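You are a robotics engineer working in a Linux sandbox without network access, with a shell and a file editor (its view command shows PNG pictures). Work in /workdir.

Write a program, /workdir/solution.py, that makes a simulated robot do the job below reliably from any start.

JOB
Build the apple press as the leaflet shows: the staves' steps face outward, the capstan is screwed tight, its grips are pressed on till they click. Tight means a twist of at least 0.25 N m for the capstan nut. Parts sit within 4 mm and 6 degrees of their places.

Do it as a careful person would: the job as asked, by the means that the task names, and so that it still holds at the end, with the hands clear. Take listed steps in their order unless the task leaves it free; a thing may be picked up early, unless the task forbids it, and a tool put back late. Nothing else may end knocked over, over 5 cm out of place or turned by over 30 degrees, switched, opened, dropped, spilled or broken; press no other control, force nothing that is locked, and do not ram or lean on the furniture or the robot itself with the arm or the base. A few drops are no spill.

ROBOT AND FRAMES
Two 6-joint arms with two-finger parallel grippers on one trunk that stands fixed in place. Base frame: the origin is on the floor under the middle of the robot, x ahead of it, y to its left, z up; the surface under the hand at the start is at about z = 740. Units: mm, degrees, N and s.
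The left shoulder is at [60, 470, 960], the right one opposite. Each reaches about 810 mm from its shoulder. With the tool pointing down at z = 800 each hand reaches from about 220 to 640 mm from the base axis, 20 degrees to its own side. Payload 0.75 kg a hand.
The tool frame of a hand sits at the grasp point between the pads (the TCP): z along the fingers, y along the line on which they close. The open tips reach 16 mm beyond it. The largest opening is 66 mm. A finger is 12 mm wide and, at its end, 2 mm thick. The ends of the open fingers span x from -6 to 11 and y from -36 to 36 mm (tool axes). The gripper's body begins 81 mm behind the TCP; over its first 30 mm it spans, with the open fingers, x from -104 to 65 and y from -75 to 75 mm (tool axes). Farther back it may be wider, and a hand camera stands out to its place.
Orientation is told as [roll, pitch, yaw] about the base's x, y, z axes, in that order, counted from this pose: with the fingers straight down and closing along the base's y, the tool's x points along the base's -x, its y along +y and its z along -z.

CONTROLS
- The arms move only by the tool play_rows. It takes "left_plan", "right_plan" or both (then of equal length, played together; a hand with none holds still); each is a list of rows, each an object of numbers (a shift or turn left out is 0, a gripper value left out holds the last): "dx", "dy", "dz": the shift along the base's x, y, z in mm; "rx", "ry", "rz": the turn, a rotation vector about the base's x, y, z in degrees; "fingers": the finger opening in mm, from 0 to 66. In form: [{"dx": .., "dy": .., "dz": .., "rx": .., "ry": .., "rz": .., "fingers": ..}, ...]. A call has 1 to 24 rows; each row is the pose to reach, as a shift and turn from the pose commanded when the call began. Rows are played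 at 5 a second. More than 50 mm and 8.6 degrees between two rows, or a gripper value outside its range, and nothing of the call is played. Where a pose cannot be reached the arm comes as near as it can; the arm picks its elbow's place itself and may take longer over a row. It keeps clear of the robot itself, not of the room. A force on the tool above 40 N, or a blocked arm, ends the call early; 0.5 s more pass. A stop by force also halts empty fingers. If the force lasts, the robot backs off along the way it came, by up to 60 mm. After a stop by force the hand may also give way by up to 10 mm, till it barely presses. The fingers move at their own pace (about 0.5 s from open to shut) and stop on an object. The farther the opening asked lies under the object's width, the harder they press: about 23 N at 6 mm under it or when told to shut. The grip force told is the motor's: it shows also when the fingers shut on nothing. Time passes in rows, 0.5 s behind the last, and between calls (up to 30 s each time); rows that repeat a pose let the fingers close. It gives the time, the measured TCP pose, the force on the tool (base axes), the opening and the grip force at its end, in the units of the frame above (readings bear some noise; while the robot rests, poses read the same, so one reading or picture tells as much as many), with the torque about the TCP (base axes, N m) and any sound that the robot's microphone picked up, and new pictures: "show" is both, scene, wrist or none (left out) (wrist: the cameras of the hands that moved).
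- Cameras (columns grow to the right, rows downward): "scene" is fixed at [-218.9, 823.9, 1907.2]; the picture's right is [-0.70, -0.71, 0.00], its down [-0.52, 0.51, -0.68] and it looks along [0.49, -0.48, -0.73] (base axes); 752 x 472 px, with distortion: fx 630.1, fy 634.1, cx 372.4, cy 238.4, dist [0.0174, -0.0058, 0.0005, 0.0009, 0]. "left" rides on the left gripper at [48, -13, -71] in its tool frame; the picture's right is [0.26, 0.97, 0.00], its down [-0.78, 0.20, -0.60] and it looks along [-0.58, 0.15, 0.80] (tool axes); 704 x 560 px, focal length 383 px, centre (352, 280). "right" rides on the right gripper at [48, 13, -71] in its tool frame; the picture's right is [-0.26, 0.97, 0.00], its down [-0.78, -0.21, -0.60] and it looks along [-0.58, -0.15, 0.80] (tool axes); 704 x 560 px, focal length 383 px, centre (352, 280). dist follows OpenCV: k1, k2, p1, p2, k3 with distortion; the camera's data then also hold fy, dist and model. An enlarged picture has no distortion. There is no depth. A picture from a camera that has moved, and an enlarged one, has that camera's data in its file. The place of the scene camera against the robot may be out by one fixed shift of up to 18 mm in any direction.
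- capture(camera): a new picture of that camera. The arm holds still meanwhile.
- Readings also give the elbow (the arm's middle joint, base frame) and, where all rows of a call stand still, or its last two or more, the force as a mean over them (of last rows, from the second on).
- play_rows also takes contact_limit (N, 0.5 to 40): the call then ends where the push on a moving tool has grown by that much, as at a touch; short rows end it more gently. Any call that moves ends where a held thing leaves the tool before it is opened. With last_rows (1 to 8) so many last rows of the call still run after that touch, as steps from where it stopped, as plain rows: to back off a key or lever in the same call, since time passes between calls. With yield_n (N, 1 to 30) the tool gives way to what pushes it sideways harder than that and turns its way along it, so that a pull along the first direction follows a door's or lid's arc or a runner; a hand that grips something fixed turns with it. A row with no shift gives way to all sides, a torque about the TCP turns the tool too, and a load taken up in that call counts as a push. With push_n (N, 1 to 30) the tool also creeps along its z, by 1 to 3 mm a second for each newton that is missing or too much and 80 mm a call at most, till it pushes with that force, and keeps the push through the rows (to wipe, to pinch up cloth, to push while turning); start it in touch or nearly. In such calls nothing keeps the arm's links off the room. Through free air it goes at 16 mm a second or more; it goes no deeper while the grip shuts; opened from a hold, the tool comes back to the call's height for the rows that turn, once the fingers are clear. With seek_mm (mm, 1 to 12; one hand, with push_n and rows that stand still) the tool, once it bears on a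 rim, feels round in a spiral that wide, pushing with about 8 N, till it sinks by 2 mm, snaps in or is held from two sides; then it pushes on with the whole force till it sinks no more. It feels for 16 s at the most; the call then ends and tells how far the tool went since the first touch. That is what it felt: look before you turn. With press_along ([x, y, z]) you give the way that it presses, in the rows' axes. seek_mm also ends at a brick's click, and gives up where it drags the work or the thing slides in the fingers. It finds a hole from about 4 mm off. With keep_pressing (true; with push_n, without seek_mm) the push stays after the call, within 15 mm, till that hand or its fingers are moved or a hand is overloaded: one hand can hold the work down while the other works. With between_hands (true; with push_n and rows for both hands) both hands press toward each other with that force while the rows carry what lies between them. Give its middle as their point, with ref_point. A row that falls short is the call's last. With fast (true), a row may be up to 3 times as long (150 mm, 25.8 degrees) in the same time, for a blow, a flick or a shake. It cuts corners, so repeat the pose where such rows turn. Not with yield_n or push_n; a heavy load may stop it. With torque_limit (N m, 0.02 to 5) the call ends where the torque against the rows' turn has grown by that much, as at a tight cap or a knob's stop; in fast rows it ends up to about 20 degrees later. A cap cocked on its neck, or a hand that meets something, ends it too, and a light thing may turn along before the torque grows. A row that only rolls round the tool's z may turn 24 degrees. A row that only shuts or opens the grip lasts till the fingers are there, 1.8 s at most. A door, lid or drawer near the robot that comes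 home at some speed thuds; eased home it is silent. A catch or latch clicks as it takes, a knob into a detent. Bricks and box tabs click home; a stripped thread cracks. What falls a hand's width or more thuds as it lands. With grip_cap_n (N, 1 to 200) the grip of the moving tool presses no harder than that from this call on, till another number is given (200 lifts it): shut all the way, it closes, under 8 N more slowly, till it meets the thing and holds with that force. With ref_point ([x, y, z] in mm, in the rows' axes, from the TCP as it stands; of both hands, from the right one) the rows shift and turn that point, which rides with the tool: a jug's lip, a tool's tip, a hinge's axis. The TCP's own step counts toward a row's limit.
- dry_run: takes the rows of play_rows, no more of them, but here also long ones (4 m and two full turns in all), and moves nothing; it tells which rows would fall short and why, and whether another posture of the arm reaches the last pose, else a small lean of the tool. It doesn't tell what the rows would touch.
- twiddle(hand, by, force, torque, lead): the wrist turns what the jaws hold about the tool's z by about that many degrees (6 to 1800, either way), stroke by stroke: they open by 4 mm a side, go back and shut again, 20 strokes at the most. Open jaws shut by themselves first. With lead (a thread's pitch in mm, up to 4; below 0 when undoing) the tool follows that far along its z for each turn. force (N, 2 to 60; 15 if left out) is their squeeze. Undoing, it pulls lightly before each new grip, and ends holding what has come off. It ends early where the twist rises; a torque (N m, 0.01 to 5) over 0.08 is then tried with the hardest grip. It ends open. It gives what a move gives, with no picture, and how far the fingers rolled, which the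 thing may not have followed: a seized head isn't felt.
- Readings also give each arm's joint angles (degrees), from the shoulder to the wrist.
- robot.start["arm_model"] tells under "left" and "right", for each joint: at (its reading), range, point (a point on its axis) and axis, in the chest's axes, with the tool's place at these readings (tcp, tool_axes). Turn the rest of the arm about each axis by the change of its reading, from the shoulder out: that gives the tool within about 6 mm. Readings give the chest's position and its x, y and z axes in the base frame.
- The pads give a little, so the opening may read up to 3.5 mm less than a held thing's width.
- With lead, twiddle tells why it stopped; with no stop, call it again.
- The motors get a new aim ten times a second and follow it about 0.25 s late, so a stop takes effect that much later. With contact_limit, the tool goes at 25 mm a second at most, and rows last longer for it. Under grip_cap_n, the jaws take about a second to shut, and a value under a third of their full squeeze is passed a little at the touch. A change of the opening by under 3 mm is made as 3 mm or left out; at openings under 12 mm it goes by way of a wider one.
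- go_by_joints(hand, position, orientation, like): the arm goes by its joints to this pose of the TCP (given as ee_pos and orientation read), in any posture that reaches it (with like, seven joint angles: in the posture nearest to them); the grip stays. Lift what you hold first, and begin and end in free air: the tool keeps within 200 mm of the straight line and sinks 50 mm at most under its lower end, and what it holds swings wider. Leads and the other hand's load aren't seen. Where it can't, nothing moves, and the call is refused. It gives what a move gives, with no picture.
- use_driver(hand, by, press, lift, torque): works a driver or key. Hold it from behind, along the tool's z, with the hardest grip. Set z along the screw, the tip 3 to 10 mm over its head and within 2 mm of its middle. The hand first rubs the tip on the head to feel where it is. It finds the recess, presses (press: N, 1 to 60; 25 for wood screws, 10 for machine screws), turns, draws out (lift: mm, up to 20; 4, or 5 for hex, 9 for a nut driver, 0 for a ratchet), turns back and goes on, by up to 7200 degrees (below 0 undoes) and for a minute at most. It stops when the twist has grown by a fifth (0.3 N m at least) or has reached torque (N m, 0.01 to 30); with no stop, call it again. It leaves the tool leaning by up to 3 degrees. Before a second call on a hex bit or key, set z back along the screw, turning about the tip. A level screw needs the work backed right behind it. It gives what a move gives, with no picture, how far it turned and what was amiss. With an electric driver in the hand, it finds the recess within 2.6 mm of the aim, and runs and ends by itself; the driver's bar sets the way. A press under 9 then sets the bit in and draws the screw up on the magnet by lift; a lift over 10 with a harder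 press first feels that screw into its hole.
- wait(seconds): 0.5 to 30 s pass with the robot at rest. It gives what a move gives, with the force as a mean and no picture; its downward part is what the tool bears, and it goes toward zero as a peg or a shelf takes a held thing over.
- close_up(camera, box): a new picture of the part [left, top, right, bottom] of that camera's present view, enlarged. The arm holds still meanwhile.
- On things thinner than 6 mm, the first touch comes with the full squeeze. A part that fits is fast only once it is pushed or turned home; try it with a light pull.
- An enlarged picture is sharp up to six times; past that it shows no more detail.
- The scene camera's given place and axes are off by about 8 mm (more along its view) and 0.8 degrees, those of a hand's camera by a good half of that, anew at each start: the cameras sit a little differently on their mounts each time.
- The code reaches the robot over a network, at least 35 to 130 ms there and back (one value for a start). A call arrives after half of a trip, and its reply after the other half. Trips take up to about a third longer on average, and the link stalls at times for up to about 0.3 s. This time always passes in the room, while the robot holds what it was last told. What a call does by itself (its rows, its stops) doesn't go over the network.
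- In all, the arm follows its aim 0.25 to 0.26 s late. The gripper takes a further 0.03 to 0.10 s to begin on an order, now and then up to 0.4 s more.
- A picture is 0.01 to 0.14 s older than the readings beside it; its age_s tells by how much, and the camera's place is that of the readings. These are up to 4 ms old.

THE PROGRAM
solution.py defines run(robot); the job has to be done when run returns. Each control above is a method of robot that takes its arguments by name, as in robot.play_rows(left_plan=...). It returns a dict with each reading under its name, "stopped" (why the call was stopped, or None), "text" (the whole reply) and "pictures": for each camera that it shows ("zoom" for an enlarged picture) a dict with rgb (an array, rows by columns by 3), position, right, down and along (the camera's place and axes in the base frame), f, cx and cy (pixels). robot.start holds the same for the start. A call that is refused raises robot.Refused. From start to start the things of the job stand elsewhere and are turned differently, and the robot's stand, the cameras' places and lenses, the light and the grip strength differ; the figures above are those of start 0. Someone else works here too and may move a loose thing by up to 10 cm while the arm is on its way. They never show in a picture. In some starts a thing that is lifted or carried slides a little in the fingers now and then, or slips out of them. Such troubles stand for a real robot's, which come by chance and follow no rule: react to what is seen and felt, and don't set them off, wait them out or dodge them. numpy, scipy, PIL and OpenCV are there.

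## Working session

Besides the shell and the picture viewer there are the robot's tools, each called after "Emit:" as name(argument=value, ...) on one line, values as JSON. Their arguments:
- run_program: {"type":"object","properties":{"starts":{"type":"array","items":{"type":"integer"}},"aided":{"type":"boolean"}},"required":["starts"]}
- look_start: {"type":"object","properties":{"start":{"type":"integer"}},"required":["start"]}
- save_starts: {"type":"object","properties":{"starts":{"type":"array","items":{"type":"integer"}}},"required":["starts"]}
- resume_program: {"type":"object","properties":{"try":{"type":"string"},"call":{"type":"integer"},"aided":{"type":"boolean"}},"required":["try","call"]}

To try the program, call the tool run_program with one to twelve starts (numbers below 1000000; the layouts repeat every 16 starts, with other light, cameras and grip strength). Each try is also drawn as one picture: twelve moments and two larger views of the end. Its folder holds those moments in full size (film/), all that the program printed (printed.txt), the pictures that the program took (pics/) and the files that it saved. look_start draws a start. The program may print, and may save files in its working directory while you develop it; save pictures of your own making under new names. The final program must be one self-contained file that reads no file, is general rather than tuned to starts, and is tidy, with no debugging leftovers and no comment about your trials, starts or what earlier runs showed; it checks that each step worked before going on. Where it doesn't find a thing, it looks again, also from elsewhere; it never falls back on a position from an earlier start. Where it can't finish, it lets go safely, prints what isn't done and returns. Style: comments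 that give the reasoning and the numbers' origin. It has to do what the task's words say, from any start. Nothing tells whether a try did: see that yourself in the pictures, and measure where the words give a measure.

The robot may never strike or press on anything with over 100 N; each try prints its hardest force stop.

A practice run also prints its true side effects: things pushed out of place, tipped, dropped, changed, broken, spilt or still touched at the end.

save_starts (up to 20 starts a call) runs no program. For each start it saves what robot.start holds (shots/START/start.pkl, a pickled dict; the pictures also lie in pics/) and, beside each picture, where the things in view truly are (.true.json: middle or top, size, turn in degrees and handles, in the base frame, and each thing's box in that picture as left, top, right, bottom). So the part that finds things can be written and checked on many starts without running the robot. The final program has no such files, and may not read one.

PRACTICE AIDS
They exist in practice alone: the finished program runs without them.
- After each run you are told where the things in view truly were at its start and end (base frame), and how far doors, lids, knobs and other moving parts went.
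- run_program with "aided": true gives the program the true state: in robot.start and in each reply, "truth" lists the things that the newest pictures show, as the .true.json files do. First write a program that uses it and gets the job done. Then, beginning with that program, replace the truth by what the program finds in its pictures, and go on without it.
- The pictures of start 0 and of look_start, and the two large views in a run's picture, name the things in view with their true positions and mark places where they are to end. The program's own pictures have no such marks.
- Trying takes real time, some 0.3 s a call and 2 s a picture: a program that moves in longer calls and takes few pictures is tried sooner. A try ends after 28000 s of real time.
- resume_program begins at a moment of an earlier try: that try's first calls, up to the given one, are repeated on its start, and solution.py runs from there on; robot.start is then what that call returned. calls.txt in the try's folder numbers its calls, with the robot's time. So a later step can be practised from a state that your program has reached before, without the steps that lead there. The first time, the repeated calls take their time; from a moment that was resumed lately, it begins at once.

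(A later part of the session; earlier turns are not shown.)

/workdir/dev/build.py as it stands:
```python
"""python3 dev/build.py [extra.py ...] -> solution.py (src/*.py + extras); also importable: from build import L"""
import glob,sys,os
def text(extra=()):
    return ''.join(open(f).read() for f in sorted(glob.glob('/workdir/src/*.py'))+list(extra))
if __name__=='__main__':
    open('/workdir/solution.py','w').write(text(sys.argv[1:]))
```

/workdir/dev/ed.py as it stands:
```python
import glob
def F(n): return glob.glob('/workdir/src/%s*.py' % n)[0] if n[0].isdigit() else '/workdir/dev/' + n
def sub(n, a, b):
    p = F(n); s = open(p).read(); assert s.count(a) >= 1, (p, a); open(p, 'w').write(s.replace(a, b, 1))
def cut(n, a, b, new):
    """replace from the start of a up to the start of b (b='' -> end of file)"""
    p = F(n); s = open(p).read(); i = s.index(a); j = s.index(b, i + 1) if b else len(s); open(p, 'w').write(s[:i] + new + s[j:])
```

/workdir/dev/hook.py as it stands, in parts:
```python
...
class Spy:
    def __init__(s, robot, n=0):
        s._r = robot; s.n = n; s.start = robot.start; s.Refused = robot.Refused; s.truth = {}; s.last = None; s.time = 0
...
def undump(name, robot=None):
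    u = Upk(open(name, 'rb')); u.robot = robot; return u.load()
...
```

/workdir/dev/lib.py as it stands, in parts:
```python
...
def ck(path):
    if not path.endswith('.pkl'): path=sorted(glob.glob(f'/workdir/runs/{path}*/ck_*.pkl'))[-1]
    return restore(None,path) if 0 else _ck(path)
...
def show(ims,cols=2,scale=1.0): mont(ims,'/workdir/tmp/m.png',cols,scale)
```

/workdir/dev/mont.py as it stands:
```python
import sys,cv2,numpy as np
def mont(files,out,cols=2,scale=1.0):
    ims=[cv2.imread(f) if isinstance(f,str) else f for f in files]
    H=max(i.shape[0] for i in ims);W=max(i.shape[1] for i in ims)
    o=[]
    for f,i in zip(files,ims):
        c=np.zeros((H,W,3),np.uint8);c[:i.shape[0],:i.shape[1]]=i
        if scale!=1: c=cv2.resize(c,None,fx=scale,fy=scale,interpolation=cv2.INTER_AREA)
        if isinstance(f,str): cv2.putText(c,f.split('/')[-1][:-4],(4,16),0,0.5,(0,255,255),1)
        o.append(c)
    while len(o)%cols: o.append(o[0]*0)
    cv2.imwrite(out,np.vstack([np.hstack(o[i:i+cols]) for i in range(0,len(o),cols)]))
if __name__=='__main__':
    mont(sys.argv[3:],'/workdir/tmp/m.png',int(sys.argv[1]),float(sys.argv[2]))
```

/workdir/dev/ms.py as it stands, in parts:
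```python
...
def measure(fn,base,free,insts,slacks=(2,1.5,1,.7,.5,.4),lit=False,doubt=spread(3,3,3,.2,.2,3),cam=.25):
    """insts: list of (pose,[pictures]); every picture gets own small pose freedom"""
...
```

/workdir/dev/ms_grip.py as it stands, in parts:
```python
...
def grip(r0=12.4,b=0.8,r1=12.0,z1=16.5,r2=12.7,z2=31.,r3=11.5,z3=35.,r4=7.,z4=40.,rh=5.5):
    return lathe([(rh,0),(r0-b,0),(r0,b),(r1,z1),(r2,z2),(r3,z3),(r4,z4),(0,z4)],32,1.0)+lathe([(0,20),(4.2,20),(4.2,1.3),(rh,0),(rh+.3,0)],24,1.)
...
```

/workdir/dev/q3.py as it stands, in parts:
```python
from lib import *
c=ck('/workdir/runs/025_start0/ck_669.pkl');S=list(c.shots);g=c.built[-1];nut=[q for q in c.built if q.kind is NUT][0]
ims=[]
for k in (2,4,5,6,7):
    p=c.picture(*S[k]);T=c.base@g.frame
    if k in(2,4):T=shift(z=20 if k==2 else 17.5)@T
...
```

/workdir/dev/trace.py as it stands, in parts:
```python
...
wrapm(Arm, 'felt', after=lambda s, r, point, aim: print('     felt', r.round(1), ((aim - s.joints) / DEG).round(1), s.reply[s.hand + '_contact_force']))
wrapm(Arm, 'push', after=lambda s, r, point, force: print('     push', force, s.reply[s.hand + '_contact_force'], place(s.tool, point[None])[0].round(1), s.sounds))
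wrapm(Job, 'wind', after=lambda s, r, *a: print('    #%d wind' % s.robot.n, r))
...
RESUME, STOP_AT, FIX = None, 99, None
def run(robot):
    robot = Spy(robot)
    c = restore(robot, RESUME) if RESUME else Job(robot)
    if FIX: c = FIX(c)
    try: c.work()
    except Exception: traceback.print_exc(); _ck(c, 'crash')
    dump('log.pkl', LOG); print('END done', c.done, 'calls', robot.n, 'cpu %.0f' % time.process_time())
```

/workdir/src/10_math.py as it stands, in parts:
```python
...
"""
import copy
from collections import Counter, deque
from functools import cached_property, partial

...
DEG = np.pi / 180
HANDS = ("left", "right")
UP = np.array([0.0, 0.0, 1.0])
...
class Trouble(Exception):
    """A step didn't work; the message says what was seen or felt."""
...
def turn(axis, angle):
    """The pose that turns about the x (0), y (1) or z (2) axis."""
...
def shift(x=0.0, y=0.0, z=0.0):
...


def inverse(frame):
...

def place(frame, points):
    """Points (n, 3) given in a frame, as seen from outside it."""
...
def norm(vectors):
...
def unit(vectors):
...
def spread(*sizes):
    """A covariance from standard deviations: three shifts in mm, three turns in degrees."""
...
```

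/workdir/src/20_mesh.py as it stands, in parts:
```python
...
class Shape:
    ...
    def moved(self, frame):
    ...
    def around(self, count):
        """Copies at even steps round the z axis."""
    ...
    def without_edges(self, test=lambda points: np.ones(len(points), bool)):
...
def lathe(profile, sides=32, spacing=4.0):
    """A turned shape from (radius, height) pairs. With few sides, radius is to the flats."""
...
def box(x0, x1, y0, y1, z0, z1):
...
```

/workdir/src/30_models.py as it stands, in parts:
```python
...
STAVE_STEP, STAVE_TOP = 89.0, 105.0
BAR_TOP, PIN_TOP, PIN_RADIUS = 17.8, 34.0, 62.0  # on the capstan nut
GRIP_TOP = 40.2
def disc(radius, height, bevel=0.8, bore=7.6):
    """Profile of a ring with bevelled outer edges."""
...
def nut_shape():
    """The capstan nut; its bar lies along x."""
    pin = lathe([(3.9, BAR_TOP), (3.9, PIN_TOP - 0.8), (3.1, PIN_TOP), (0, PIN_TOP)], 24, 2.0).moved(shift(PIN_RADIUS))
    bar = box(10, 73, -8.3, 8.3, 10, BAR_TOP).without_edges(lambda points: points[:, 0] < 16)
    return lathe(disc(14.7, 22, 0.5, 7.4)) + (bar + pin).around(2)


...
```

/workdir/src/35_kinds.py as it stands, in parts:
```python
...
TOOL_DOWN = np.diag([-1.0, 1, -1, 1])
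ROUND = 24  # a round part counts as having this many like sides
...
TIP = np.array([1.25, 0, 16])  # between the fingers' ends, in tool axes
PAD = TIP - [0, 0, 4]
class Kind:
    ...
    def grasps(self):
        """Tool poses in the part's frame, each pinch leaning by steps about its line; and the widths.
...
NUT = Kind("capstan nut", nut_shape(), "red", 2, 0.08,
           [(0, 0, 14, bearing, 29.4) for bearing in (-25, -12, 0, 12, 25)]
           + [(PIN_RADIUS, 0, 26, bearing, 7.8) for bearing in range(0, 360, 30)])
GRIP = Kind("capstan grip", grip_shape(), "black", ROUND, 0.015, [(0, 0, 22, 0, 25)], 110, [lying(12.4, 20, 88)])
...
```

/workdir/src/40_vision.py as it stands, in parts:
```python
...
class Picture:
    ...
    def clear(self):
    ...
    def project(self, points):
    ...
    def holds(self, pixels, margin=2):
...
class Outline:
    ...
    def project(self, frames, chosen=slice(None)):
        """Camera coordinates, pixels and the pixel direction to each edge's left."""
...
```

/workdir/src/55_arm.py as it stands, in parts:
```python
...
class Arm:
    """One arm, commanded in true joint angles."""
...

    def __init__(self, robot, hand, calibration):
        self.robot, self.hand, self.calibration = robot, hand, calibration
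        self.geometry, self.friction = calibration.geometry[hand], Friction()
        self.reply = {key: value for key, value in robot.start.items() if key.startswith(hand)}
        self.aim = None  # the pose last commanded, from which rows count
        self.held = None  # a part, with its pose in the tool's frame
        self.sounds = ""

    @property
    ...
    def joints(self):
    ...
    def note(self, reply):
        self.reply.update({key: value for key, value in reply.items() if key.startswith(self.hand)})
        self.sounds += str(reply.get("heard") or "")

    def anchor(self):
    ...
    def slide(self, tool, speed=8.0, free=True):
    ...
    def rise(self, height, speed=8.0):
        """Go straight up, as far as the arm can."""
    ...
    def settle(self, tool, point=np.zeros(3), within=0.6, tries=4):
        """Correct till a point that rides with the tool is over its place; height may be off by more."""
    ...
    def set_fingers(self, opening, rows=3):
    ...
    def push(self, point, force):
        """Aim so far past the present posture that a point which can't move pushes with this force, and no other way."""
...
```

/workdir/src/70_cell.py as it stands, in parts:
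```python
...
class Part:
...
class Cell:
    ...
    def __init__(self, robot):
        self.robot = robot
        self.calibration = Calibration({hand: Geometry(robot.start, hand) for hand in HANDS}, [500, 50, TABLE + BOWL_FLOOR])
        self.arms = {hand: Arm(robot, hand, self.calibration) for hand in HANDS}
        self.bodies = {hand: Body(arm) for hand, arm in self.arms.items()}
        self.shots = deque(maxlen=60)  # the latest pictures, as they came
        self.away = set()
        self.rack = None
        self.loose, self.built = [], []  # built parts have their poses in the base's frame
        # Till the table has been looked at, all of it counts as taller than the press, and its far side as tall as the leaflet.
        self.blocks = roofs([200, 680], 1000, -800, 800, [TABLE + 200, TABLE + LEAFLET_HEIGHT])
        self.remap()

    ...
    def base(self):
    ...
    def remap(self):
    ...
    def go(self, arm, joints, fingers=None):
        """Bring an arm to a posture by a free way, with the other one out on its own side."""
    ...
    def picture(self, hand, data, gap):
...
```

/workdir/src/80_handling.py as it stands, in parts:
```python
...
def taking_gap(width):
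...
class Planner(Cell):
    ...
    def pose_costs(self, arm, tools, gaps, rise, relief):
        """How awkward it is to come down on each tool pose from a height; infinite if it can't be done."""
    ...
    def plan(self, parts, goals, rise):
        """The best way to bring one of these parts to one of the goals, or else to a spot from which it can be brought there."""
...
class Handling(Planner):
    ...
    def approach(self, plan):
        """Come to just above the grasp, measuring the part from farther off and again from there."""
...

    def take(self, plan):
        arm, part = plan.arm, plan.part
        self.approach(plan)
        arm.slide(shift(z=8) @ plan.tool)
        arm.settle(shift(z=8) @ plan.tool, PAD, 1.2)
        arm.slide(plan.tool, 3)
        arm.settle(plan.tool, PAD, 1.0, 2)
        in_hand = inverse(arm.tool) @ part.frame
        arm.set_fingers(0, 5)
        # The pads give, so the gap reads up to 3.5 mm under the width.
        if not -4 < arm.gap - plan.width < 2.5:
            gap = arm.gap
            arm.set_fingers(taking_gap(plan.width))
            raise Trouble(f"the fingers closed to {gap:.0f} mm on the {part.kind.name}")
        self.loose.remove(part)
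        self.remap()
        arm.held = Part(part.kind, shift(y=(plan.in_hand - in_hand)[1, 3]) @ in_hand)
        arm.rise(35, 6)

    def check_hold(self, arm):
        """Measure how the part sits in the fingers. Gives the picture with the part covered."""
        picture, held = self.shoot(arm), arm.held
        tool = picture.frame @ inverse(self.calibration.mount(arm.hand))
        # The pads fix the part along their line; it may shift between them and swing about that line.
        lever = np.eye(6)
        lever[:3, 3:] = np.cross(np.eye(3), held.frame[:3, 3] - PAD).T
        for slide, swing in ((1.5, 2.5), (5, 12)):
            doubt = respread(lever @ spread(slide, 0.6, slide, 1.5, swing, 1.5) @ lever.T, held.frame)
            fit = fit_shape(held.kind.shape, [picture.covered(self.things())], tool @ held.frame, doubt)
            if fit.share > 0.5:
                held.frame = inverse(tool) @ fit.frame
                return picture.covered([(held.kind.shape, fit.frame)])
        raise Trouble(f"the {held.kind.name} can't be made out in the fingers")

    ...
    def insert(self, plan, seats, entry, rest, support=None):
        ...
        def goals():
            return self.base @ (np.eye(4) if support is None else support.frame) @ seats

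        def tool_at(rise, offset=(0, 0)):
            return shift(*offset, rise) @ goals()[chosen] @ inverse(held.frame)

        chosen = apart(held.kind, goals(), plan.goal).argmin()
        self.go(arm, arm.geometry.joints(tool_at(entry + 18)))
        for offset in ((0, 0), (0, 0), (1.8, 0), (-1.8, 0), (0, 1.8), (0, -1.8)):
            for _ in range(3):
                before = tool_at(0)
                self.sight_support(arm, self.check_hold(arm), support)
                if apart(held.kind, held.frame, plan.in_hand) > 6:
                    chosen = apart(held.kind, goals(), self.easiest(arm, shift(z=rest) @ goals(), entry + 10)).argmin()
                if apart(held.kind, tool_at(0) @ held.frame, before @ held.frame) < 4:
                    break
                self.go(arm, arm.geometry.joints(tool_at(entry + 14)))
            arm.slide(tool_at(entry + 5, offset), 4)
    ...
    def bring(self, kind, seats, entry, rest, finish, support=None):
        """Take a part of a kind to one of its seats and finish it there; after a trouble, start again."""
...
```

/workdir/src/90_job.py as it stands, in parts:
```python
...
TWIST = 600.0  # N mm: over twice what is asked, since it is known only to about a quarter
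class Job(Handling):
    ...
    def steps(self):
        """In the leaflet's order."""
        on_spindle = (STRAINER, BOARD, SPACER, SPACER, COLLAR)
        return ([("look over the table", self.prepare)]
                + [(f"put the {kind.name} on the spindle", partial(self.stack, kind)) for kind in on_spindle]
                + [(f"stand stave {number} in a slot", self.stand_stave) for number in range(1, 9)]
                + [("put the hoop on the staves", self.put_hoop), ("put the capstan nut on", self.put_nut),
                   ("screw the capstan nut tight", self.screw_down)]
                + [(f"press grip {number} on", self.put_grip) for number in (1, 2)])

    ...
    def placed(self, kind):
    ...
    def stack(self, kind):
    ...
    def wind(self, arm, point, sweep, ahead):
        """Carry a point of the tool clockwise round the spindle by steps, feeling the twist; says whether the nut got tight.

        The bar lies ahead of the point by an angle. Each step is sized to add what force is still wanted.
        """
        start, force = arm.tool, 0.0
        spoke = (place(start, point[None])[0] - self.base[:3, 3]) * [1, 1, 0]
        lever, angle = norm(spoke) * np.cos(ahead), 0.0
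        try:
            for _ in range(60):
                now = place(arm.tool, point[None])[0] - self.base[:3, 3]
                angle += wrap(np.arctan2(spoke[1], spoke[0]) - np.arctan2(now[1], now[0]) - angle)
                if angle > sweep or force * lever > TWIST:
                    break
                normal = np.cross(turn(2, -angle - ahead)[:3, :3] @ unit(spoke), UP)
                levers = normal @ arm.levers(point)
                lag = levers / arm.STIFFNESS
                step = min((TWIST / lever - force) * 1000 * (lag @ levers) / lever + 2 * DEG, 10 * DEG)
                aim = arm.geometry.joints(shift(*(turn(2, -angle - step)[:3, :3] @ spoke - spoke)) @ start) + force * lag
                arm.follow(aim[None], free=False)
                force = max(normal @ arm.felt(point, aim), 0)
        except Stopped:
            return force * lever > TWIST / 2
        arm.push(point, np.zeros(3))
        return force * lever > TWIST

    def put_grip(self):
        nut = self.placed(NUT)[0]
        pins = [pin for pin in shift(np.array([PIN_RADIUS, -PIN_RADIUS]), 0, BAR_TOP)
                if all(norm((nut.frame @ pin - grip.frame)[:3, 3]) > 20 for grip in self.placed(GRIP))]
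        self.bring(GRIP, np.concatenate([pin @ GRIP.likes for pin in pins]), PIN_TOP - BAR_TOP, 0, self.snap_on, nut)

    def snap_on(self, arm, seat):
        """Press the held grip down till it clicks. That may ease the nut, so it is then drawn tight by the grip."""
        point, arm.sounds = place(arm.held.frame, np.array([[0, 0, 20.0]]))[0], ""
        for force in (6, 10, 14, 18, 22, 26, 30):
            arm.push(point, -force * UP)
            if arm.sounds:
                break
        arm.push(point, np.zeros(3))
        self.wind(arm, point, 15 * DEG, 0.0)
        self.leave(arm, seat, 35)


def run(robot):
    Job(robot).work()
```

View /workdir/tmp/m.png

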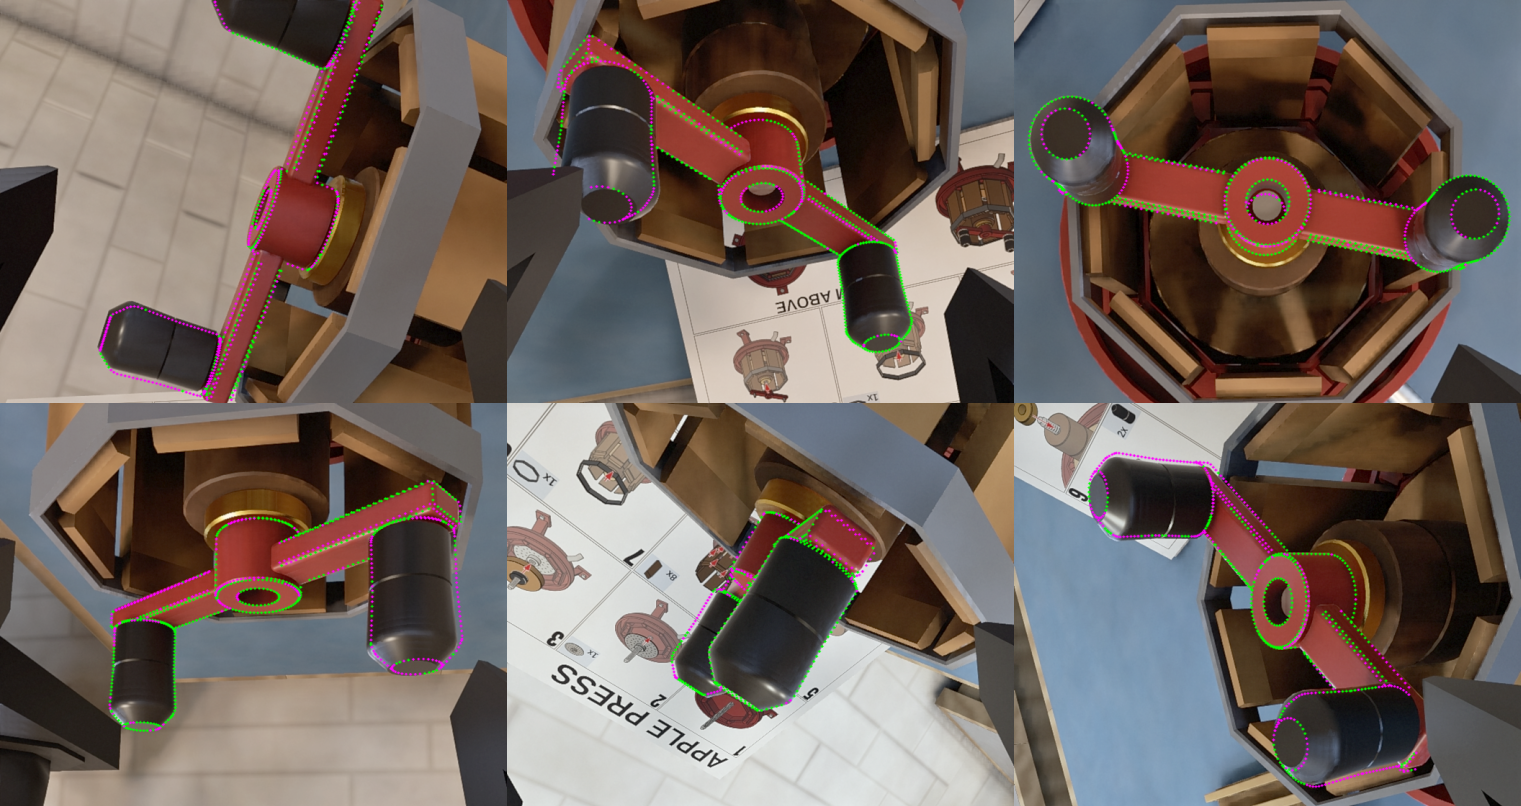

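```bash
cd /workdir/dev && cat > ms_nut2.py <<'EOF'
from ms import *
def nutf(R=62.,hub=14.8,H=22.1,L=72.8,w=8.2,b0=9.9,b1=18.2,e=.8,pr=3.9,pt=34.):
    pin=lathe([(pr,b1),(pr,pt-.8),(pr-.8,pt),(0,pt)],24,1.).moved(shift(R))
    bar=stack([(10,L-e,-w+e,w-e,b0),(10,L,-w,w,b0+e),(10,L,-w,w,b1-e),(10,L-e,-w+e,w-e,b1)],2.).without_edges(lambda p:p[:,0]<16)
    return lathe(disc(hub,H,.5,7.4),32,2.)+(bar+pin).around(2)
insts=[]
for f in sorted(glob.glob('/workdir/runs/01[27]_start0/ck_*.pkl')):
    try: c=ck(f)
    except Exception as e: print(f,e);continue
    N=[p.frame for p in c.loose if p.kind is NUT]+[c.base@p.frame for p in c.built if p.kind is NUT]
    if not N: continue
    Z=[c.picture(*s) for s in c.shots if s[1]['f']>500];Z=[z for z in Z if z.holds(z.project(N[0][None,:3,3]))[0]]
    print(f,len(Z))
    if Z: insts.append((N[0],Z))
ims=measure(nutf,{},['R','hub','L','w','b0','b1','pr','pt'],insts,doubt=spread(2,2,3,1,1,3),cam=.4)
show(ims,3,.7)
EOF
python3 ms_nut2.py
```

```text
/workdir/runs/012_start0/ck_091.pkl 'Cell' object has no attribute 'rack'
/workdir/runs/017_start0/ck_445.pkl 0
/workdir/runs/017_start0/ck_451.pkl 1
nutf R=60.37(0.22) hub=14.76(0.09) L=72.96(0.25) w=8.79(0.13) b0=9.67(0.06) b1=18.55(0.04) pr=3.99(0.04) pt=34.01(0.08) [([480.2, 145.5, 904.0], 58.0)]
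```

View /workdir/tmp/m.png

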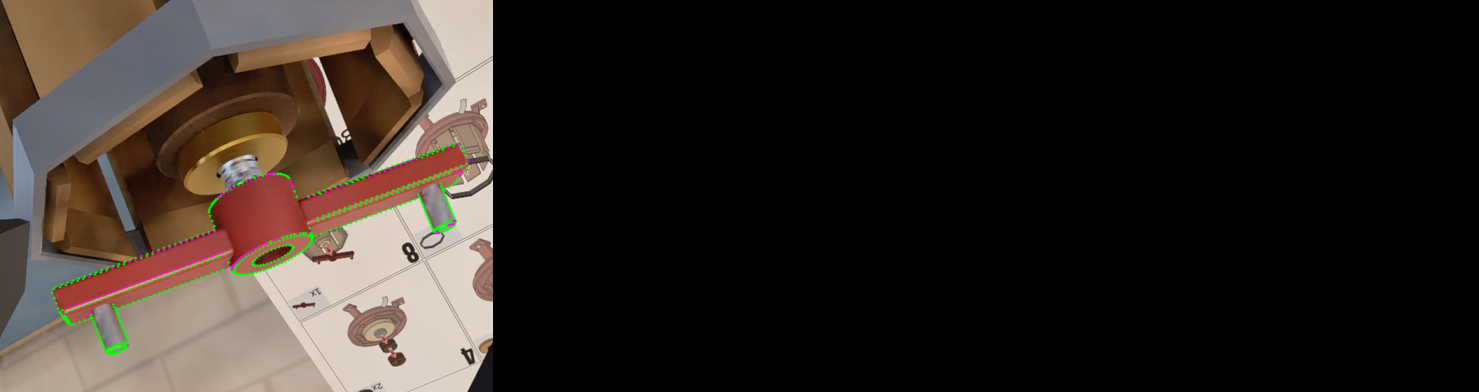

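```bash
cd /workdir/dev && python3 - <<'EOF' > ms_nut3.py
s=open('ms_nut2.py').read()
s=s.replace("ims=measure","""c=undump('/workdir/runs/012_start0/ck_091.pkl');T=shift(586,15.5,c.calibration.base()[2,3]-50)@turn(2,-89*DEG)
Z=[c.picture(*s) for s in c.shots if s[1]['f']>500];Z=[z for z in Z if z.holds(z.project(T[None,:3,3]),150)[0]];print(len(Z))
insts.append((T,Z))
ims=measure""").replace("'pr','pt']","'pr','pt','e']")
print(s)
EOF
python3 ms_nut3.py
```

```text
/workdir/runs/012_start0/ck_091.pkl 'Cell' object has no attribute 'rack'
/workdir/runs/017_start0/ck_445.pkl 0
/workdir/runs/017_start0/ck_451.pkl 1
0
nutf R=60.12(0.22) hub=14.71(0.09) L=72.70(0.26) w=8.64(0.12) b0=9.72(0.06) b1=18.47(0.04) pr=3.96(0.04) pt=33.99(0.08) e=0.44(0.04) [([479.8, 145.6, 904.1], 58.4), ([586.0, 15.5, 738.5], -89.0)]
```

View /workdir/tmp/m.png

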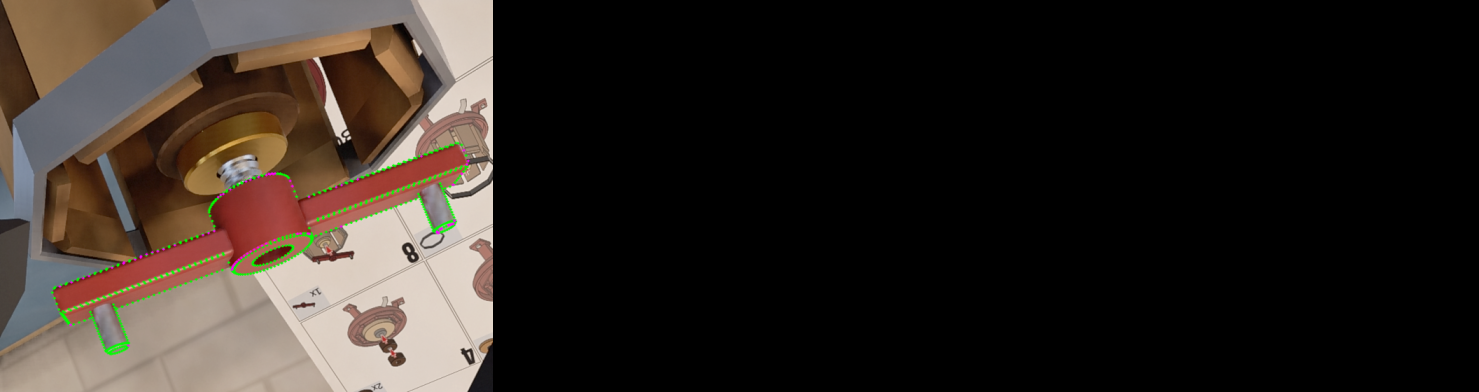

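```bash
cd /workdir/dev && python3 - <<'EOF'
from ed import *
sub('30','= 17.8, 34.0, 62.0','= 18.3, 34.0, 60.1')
cut('30','    pin = lathe([(3.9','    return lathe(disc(14.7','''    pin = lathe([(4, BAR_TOP), (4, PIN_TOP - 0.8), (3.2, PIN_TOP), (0, PIN_TOP)], 24, 2.0).moved(shift(PIN_RADIUS))
    bar = box(10, 72.6, -8.1, 8.1, 10, BAR_TOP - 0.2).without_edges(lambda points: points[:, 0] < 16)
''')
sub('30','disc(14.7, 22,','disc(14.8, 22,')
sub('35','bearing, 7.8)','bearing, 8)')
sub('35','bearing, 29.4)','bearing, 29.6)')
EOF
python3 q3.py
```

```text
2 right 0.81 0.70 [60.83 -2.53 40.19] nut [  0.47  -2.3  102.1 ] -143.43176411897508 [0.35 0.26 0.05 0.36 0.06 0.15] eye [119.  64.  34.]
4 right 0.78 0.64 [61.96  0.54 38.01] nut [  0.67  -1.02 101.94] -143.81477954045425 [0.34 0.28 0.06 0.36 0.07 0.16] eye [119.  68.  31.]
5 right 0.80 0.69 [59.81 -0.45 19.89] nut [  0.94  -1.71 101.98] -143.55004315534705 [0.46 0.34 0.09 0.5  0.09 0.26] eye [117.  67.  11.]
6 right 0.80 0.67 [60.05 -0.83 19.85] nut [  0.7   -1.31 102.27] -143.56162021148666 [0.63 0.58 0.1  0.58 0.1  0.33] eye [135.  96.  15.]
7 left 0.78 0.74 [60.45 -0.53 20.26] nut [  2.61  -0.44 102.8 ] -143.872083138823 [0.76 1.04 0.36 0.56 0.2  0.45] eye [ 155. -205.   88.]
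```

```bash
cd /workdir/dev && python3 - <<'EOF'
from ed import *
cut('90','    def put_grip(self):','def run(robot)','''    def put_grip(self):
        """The fingers slip at about 18 N, less than a grip may need, so it is set on its pin and pressed from above."""
        nut = self.placed(NUT)[0]
        pins = [pin for pin in shift(np.array([PIN_RADIUS, -PIN_RADIUS]), 0, BAR_TOP)
                if all(norm((nut.frame @ pin - grip.frame)[:3, 3]) > 20 for grip in self.placed(GRIP))]
        self.heard.clear()
        self.bring(GRIP, np.concatenate([pin @ GRIP.likes for pin in pins]), PIN_TOP - BAR_TOP, 0, partial(self.leave, rise=35), nut)
        for _ in range(3):
            if "snap" not in self.heard:
                self.press(place(self.base @ self.built[-1].frame, np.array([[0, 0, GRIP_TOP + 2]]))[0], (8, 14, 20, 26, 32))
        if "snap" not in self.heard:
            raise Trouble("the grip doesn't click")

    def cheapest(self, tools, gap, extra=lambda arm: 0):
        """The arm and the index of the tool pose that is least awkward to come down on."""
        costs = {arm: self.pose_costs(arm, tools, [gap], 30, self.relief) + extra(arm) for arm in self.arms.values()}
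        arm = min(costs, key=lambda arm: costs[arm].min())
        if costs[arm].min() == np.inf:
            raise Trouble("no hand can get there")
        return arm, costs[arm].argmin()

    def press(self, spot, forces):
        """Press straight down on a spot with the corner of a shut hand, harder and harder till something snaps."""
        leans = np.tile(np.r_[-70:0:10, 10:80:10], ROUND) * DEG
        corners = TIP + 6 * np.sign(leans)[:, None] * [-1, 0, 0]
        tools = shift(*spot) @ np.repeat(GRIP.likes, len(leans) // ROUND, 0) @ TOOL_DOWN @ turn(1, leans) @ shift(*-corners.T)
        arm, best = self.cheapest(shift(z=8) @ tools, 0, lambda arm: abs(leans))
        self.go(arm, arm.geometry.joints(shift(z=25) @ tools[best]), 0)
        try:
            arm.slide(shift(z=5) @ tools[best], 5)
            arm.settle(shift(z=5) @ tools[best], corners[best], 1.0)
            arm.slide(shift(z=-3) @ tools[best], 2, free=False)
            for force in forces:
                if "snap" not in self.heard:
                    arm.push(corners[best], -force * UP)
        except Stopped as stop:
            print(stop)
        arm.rise(30)

    def try_nut(self):
        """Pressing the grips on can ease the nut, so take hold of one and draw it tight again."""
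        frames = self.base @ np.array([grip.frame for grip in self.placed(GRIP)])
        tools = (frames[:, None, None] @ GRIP.likes[:, None] @ GRIP.grasps[0]).reshape(-1, 4, 4)
        spokes = unit((tools[:, :3, 3] + tools[:, :3, :3] @ PAD - self.base[:3, 3]) * [1, 1, 0])
        # A push across the arm's reach is the one that is felt best.
        arm, best = self.cheapest(tools, taking_gap(25), lambda arm: 1 - abs(spokes @ unit(self.base[:3, 3] - arm.geometry.shoulder)))
        self.go(arm, arm.geometry.joints(shift(z=35) @ tools[best]), taking_gap(25))
        self.pinch(arm, tools[best], 25)
        tight = self.wind(arm, PAD, 25 * DEG, 0.0)
        arm.set_fingers(taking_gap(25), 4)
        arm.rise(35)
        if not tight:
            raise Trouble("the capstan nut doesn't get tight")


''')
sub('90','''for number in (1, 2)])''','''for number in (1, 2)] + [("try the nut again", self.try_nut)])''')
sub('90','step = min((TWIST / lever - force) * 1000 * (lag @ levers) / lever + 2 * DEG, 10 * DEG)','step = min(0.6 * (TWIST / lever - force) * 1000 * (lag @ levers) / lever + 2 * DEG, 10 * DEG)')
cut('80','    def take(self, plan):','    def check_hold','''    def pinch(self, arm, tool, width):
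        """Come straight down to a tool pose and close on something of this width."""
        arm.slide(shift(z=8) @ tool)
        arm.settle(shift(z=8) @ tool, PAD, 1.2)
        arm.slide(tool, 3)
        arm.settle(tool, PAD, 1.0, 2)
        arm.set_fingers(0, 5)
        gap = arm.gap
        if not -4 < gap - width < 2.5:  # the pads give, so the gap reads up to 3.5 mm under the width
            arm.set_fingers(taking_gap(width))
            raise Trouble(f"the {arm.hand} fingers closed to {gap:.0f} mm, not {width:.0f}")

    def take(self, plan):
        arm, part = plan.arm, plan.part
        self.approach(plan)
        self.pinch(arm, plan.tool, plan.width)
        in_hand = inverse(arm.tool) @ part.frame
        arm.held = Part(part.kind, shift(y=(plan.in_hand - in_hand)[1, 3]) @ in_hand)  # the pads centre it
        self.loose.remove(part)
        self.remap()
        arm.rise(35, 6)

''')
sub('80','''        for offset in ((0, 0), (0, 0), (1.8, 0), (-1.8, 0), (0, 1.8), (0, -1.8)):
''','''        # A picture tells least about distance, so further tries go along the line of sight first.
        sight = unit((arm.tool @ held.frame - arm.tool @ arm.geometry.mount)[:2, 3])
        for along, across in ((0, 0), (0, 0), (2, 0), (-2, 0), (0, 2), (0, -2), (4, 0), (-4, 0)):
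            offset = along * sight + across * sight[::-1] * [1, -1]
''')
sub('55','''    def __init__(self, robot, hand, calibration):
        self.robot, self.hand, self.calibration = robot, hand, calibration
''','''    def __init__(self, robot, hand, calibration, heard):
        self.robot, self.hand, self.calibration, self.heard = robot, hand, calibration, heard
''')
sub('55','''        self.sounds = ""
''','')
sub('55','''        self.sounds += str(reply.get("heard") or "")
''','''        self.heard.update(re.findall("[a-z]+", str(reply.get("heard") or "")))
''')
sub('10','import copy\n','import copy\nimport re\n')
sub('70','''        self.arms = {hand: Arm(robot, hand, self.calibration) for hand in HANDS}
''','''        self.heard = set()  # the words for the sounds that the microphone picked up
        self.arms = {hand: Arm(robot, hand, self.calibration, self.heard) for hand in HANDS}
''')
sub('trace.py','s.sounds','s.heard')
EOF
python3 - <<'EOF'
from lib import *
for l in (-30,30):
    T=TOOL_DOWN@turn(1,l*DEG);print(l,place(T,np.array([TIP+[6,0,0],TIP-[6,0,0]])))
EOF
cat > r.py <<'EOF'
RESUME = '/workdir/runs/023_start0/ck_629.pkl'
def FIX(c):
    c.__class__ = Job; c.done = 17; c.shots = deque(maxlen=60); c.heard = set()
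    for a in c.arms.values(): a.heard = c.heard
    return c
EOF
cd ..; python3 dev/build.py dev/hook.py dev/trace.py dev/r.py
```

```text
-30 [[  1.72   0.   -17.48]
 [ 12.11   0.   -11.48]]
30 [[-14.28   0.   -10.23]
 [ -3.89   0.   -16.23]]
```

```bash
cd /workdir; ls; ls src dev runs | head -100; wc -l src/*; cat dev/r.py
```

```text
dev
pics
runs
shots
solution.py
src
start0
tmp
dev:
b1.py
b2.py
b3.py
b4.py
b5.py
build.py
c1.py
c2.py
c3.py
col0.py
d0.py
d1.py
e0.py
ed.py
f1.py
f2.py
hook.py
j0.py
j1.py
k0.py
lib.py
m1.py
m10.py
m11.py
m12.py
m13.py
m2.py
m3.py
m4.py
m5.py
m6.py
m7.py
m8.py
m9.py
meas.py
meas2.py
meas3.py
meas4.py
meas5.py
meas6.py
mont.py
ms.py
ms_grip.py
ms_nut.py
ms_nut2.py
ms_nut3.py
n0.py
n1.py
o0.py
o1.py
p0.py
p1.py
q0.py
q1.py
q2.py
q3.py
r.py
r0.py
s0.py
t1.py
t2.py
trace.py
v0.py
v1.py
v2.py
x0.py

runs:
002_start1
003_start1
004_start1
005_start1
006_start1
007_start1
008_start1
009_start1
009_start2
010_start1
011_start0
011_start11
011_start2
011_start3
011_start5
011_start6
011_start8
011_start9
012_start0
013_start0
014_start0
015_start0
016_start0
017_start0
018_start0
019_start0
020_start0
021_start0
022_start0
023_start0
024_start0
   110 src/10_math.py
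   113 src/20_mesh.py
    86 src/30_models.py
    82 src/35_kinds.py
   264 src/40_vision.py
    76 src/45_search.py
   133 src/50_kin.py
   221 src/55_arm.py
   146 src/60_space.py
   261 src/70_cell.py
   295 src/80_handling.py
   204 src/90_job.py
  1991 total
RESUME = '/workdir/runs/023_start0/ck_629.pkl'
def FIX(c):
    c.__class__ = Job; c.done = 17; c.shots = deque(maxlen=60); c.heard = set()
    for a in c.arms.values(): a.heard = c.heard
    return c
```

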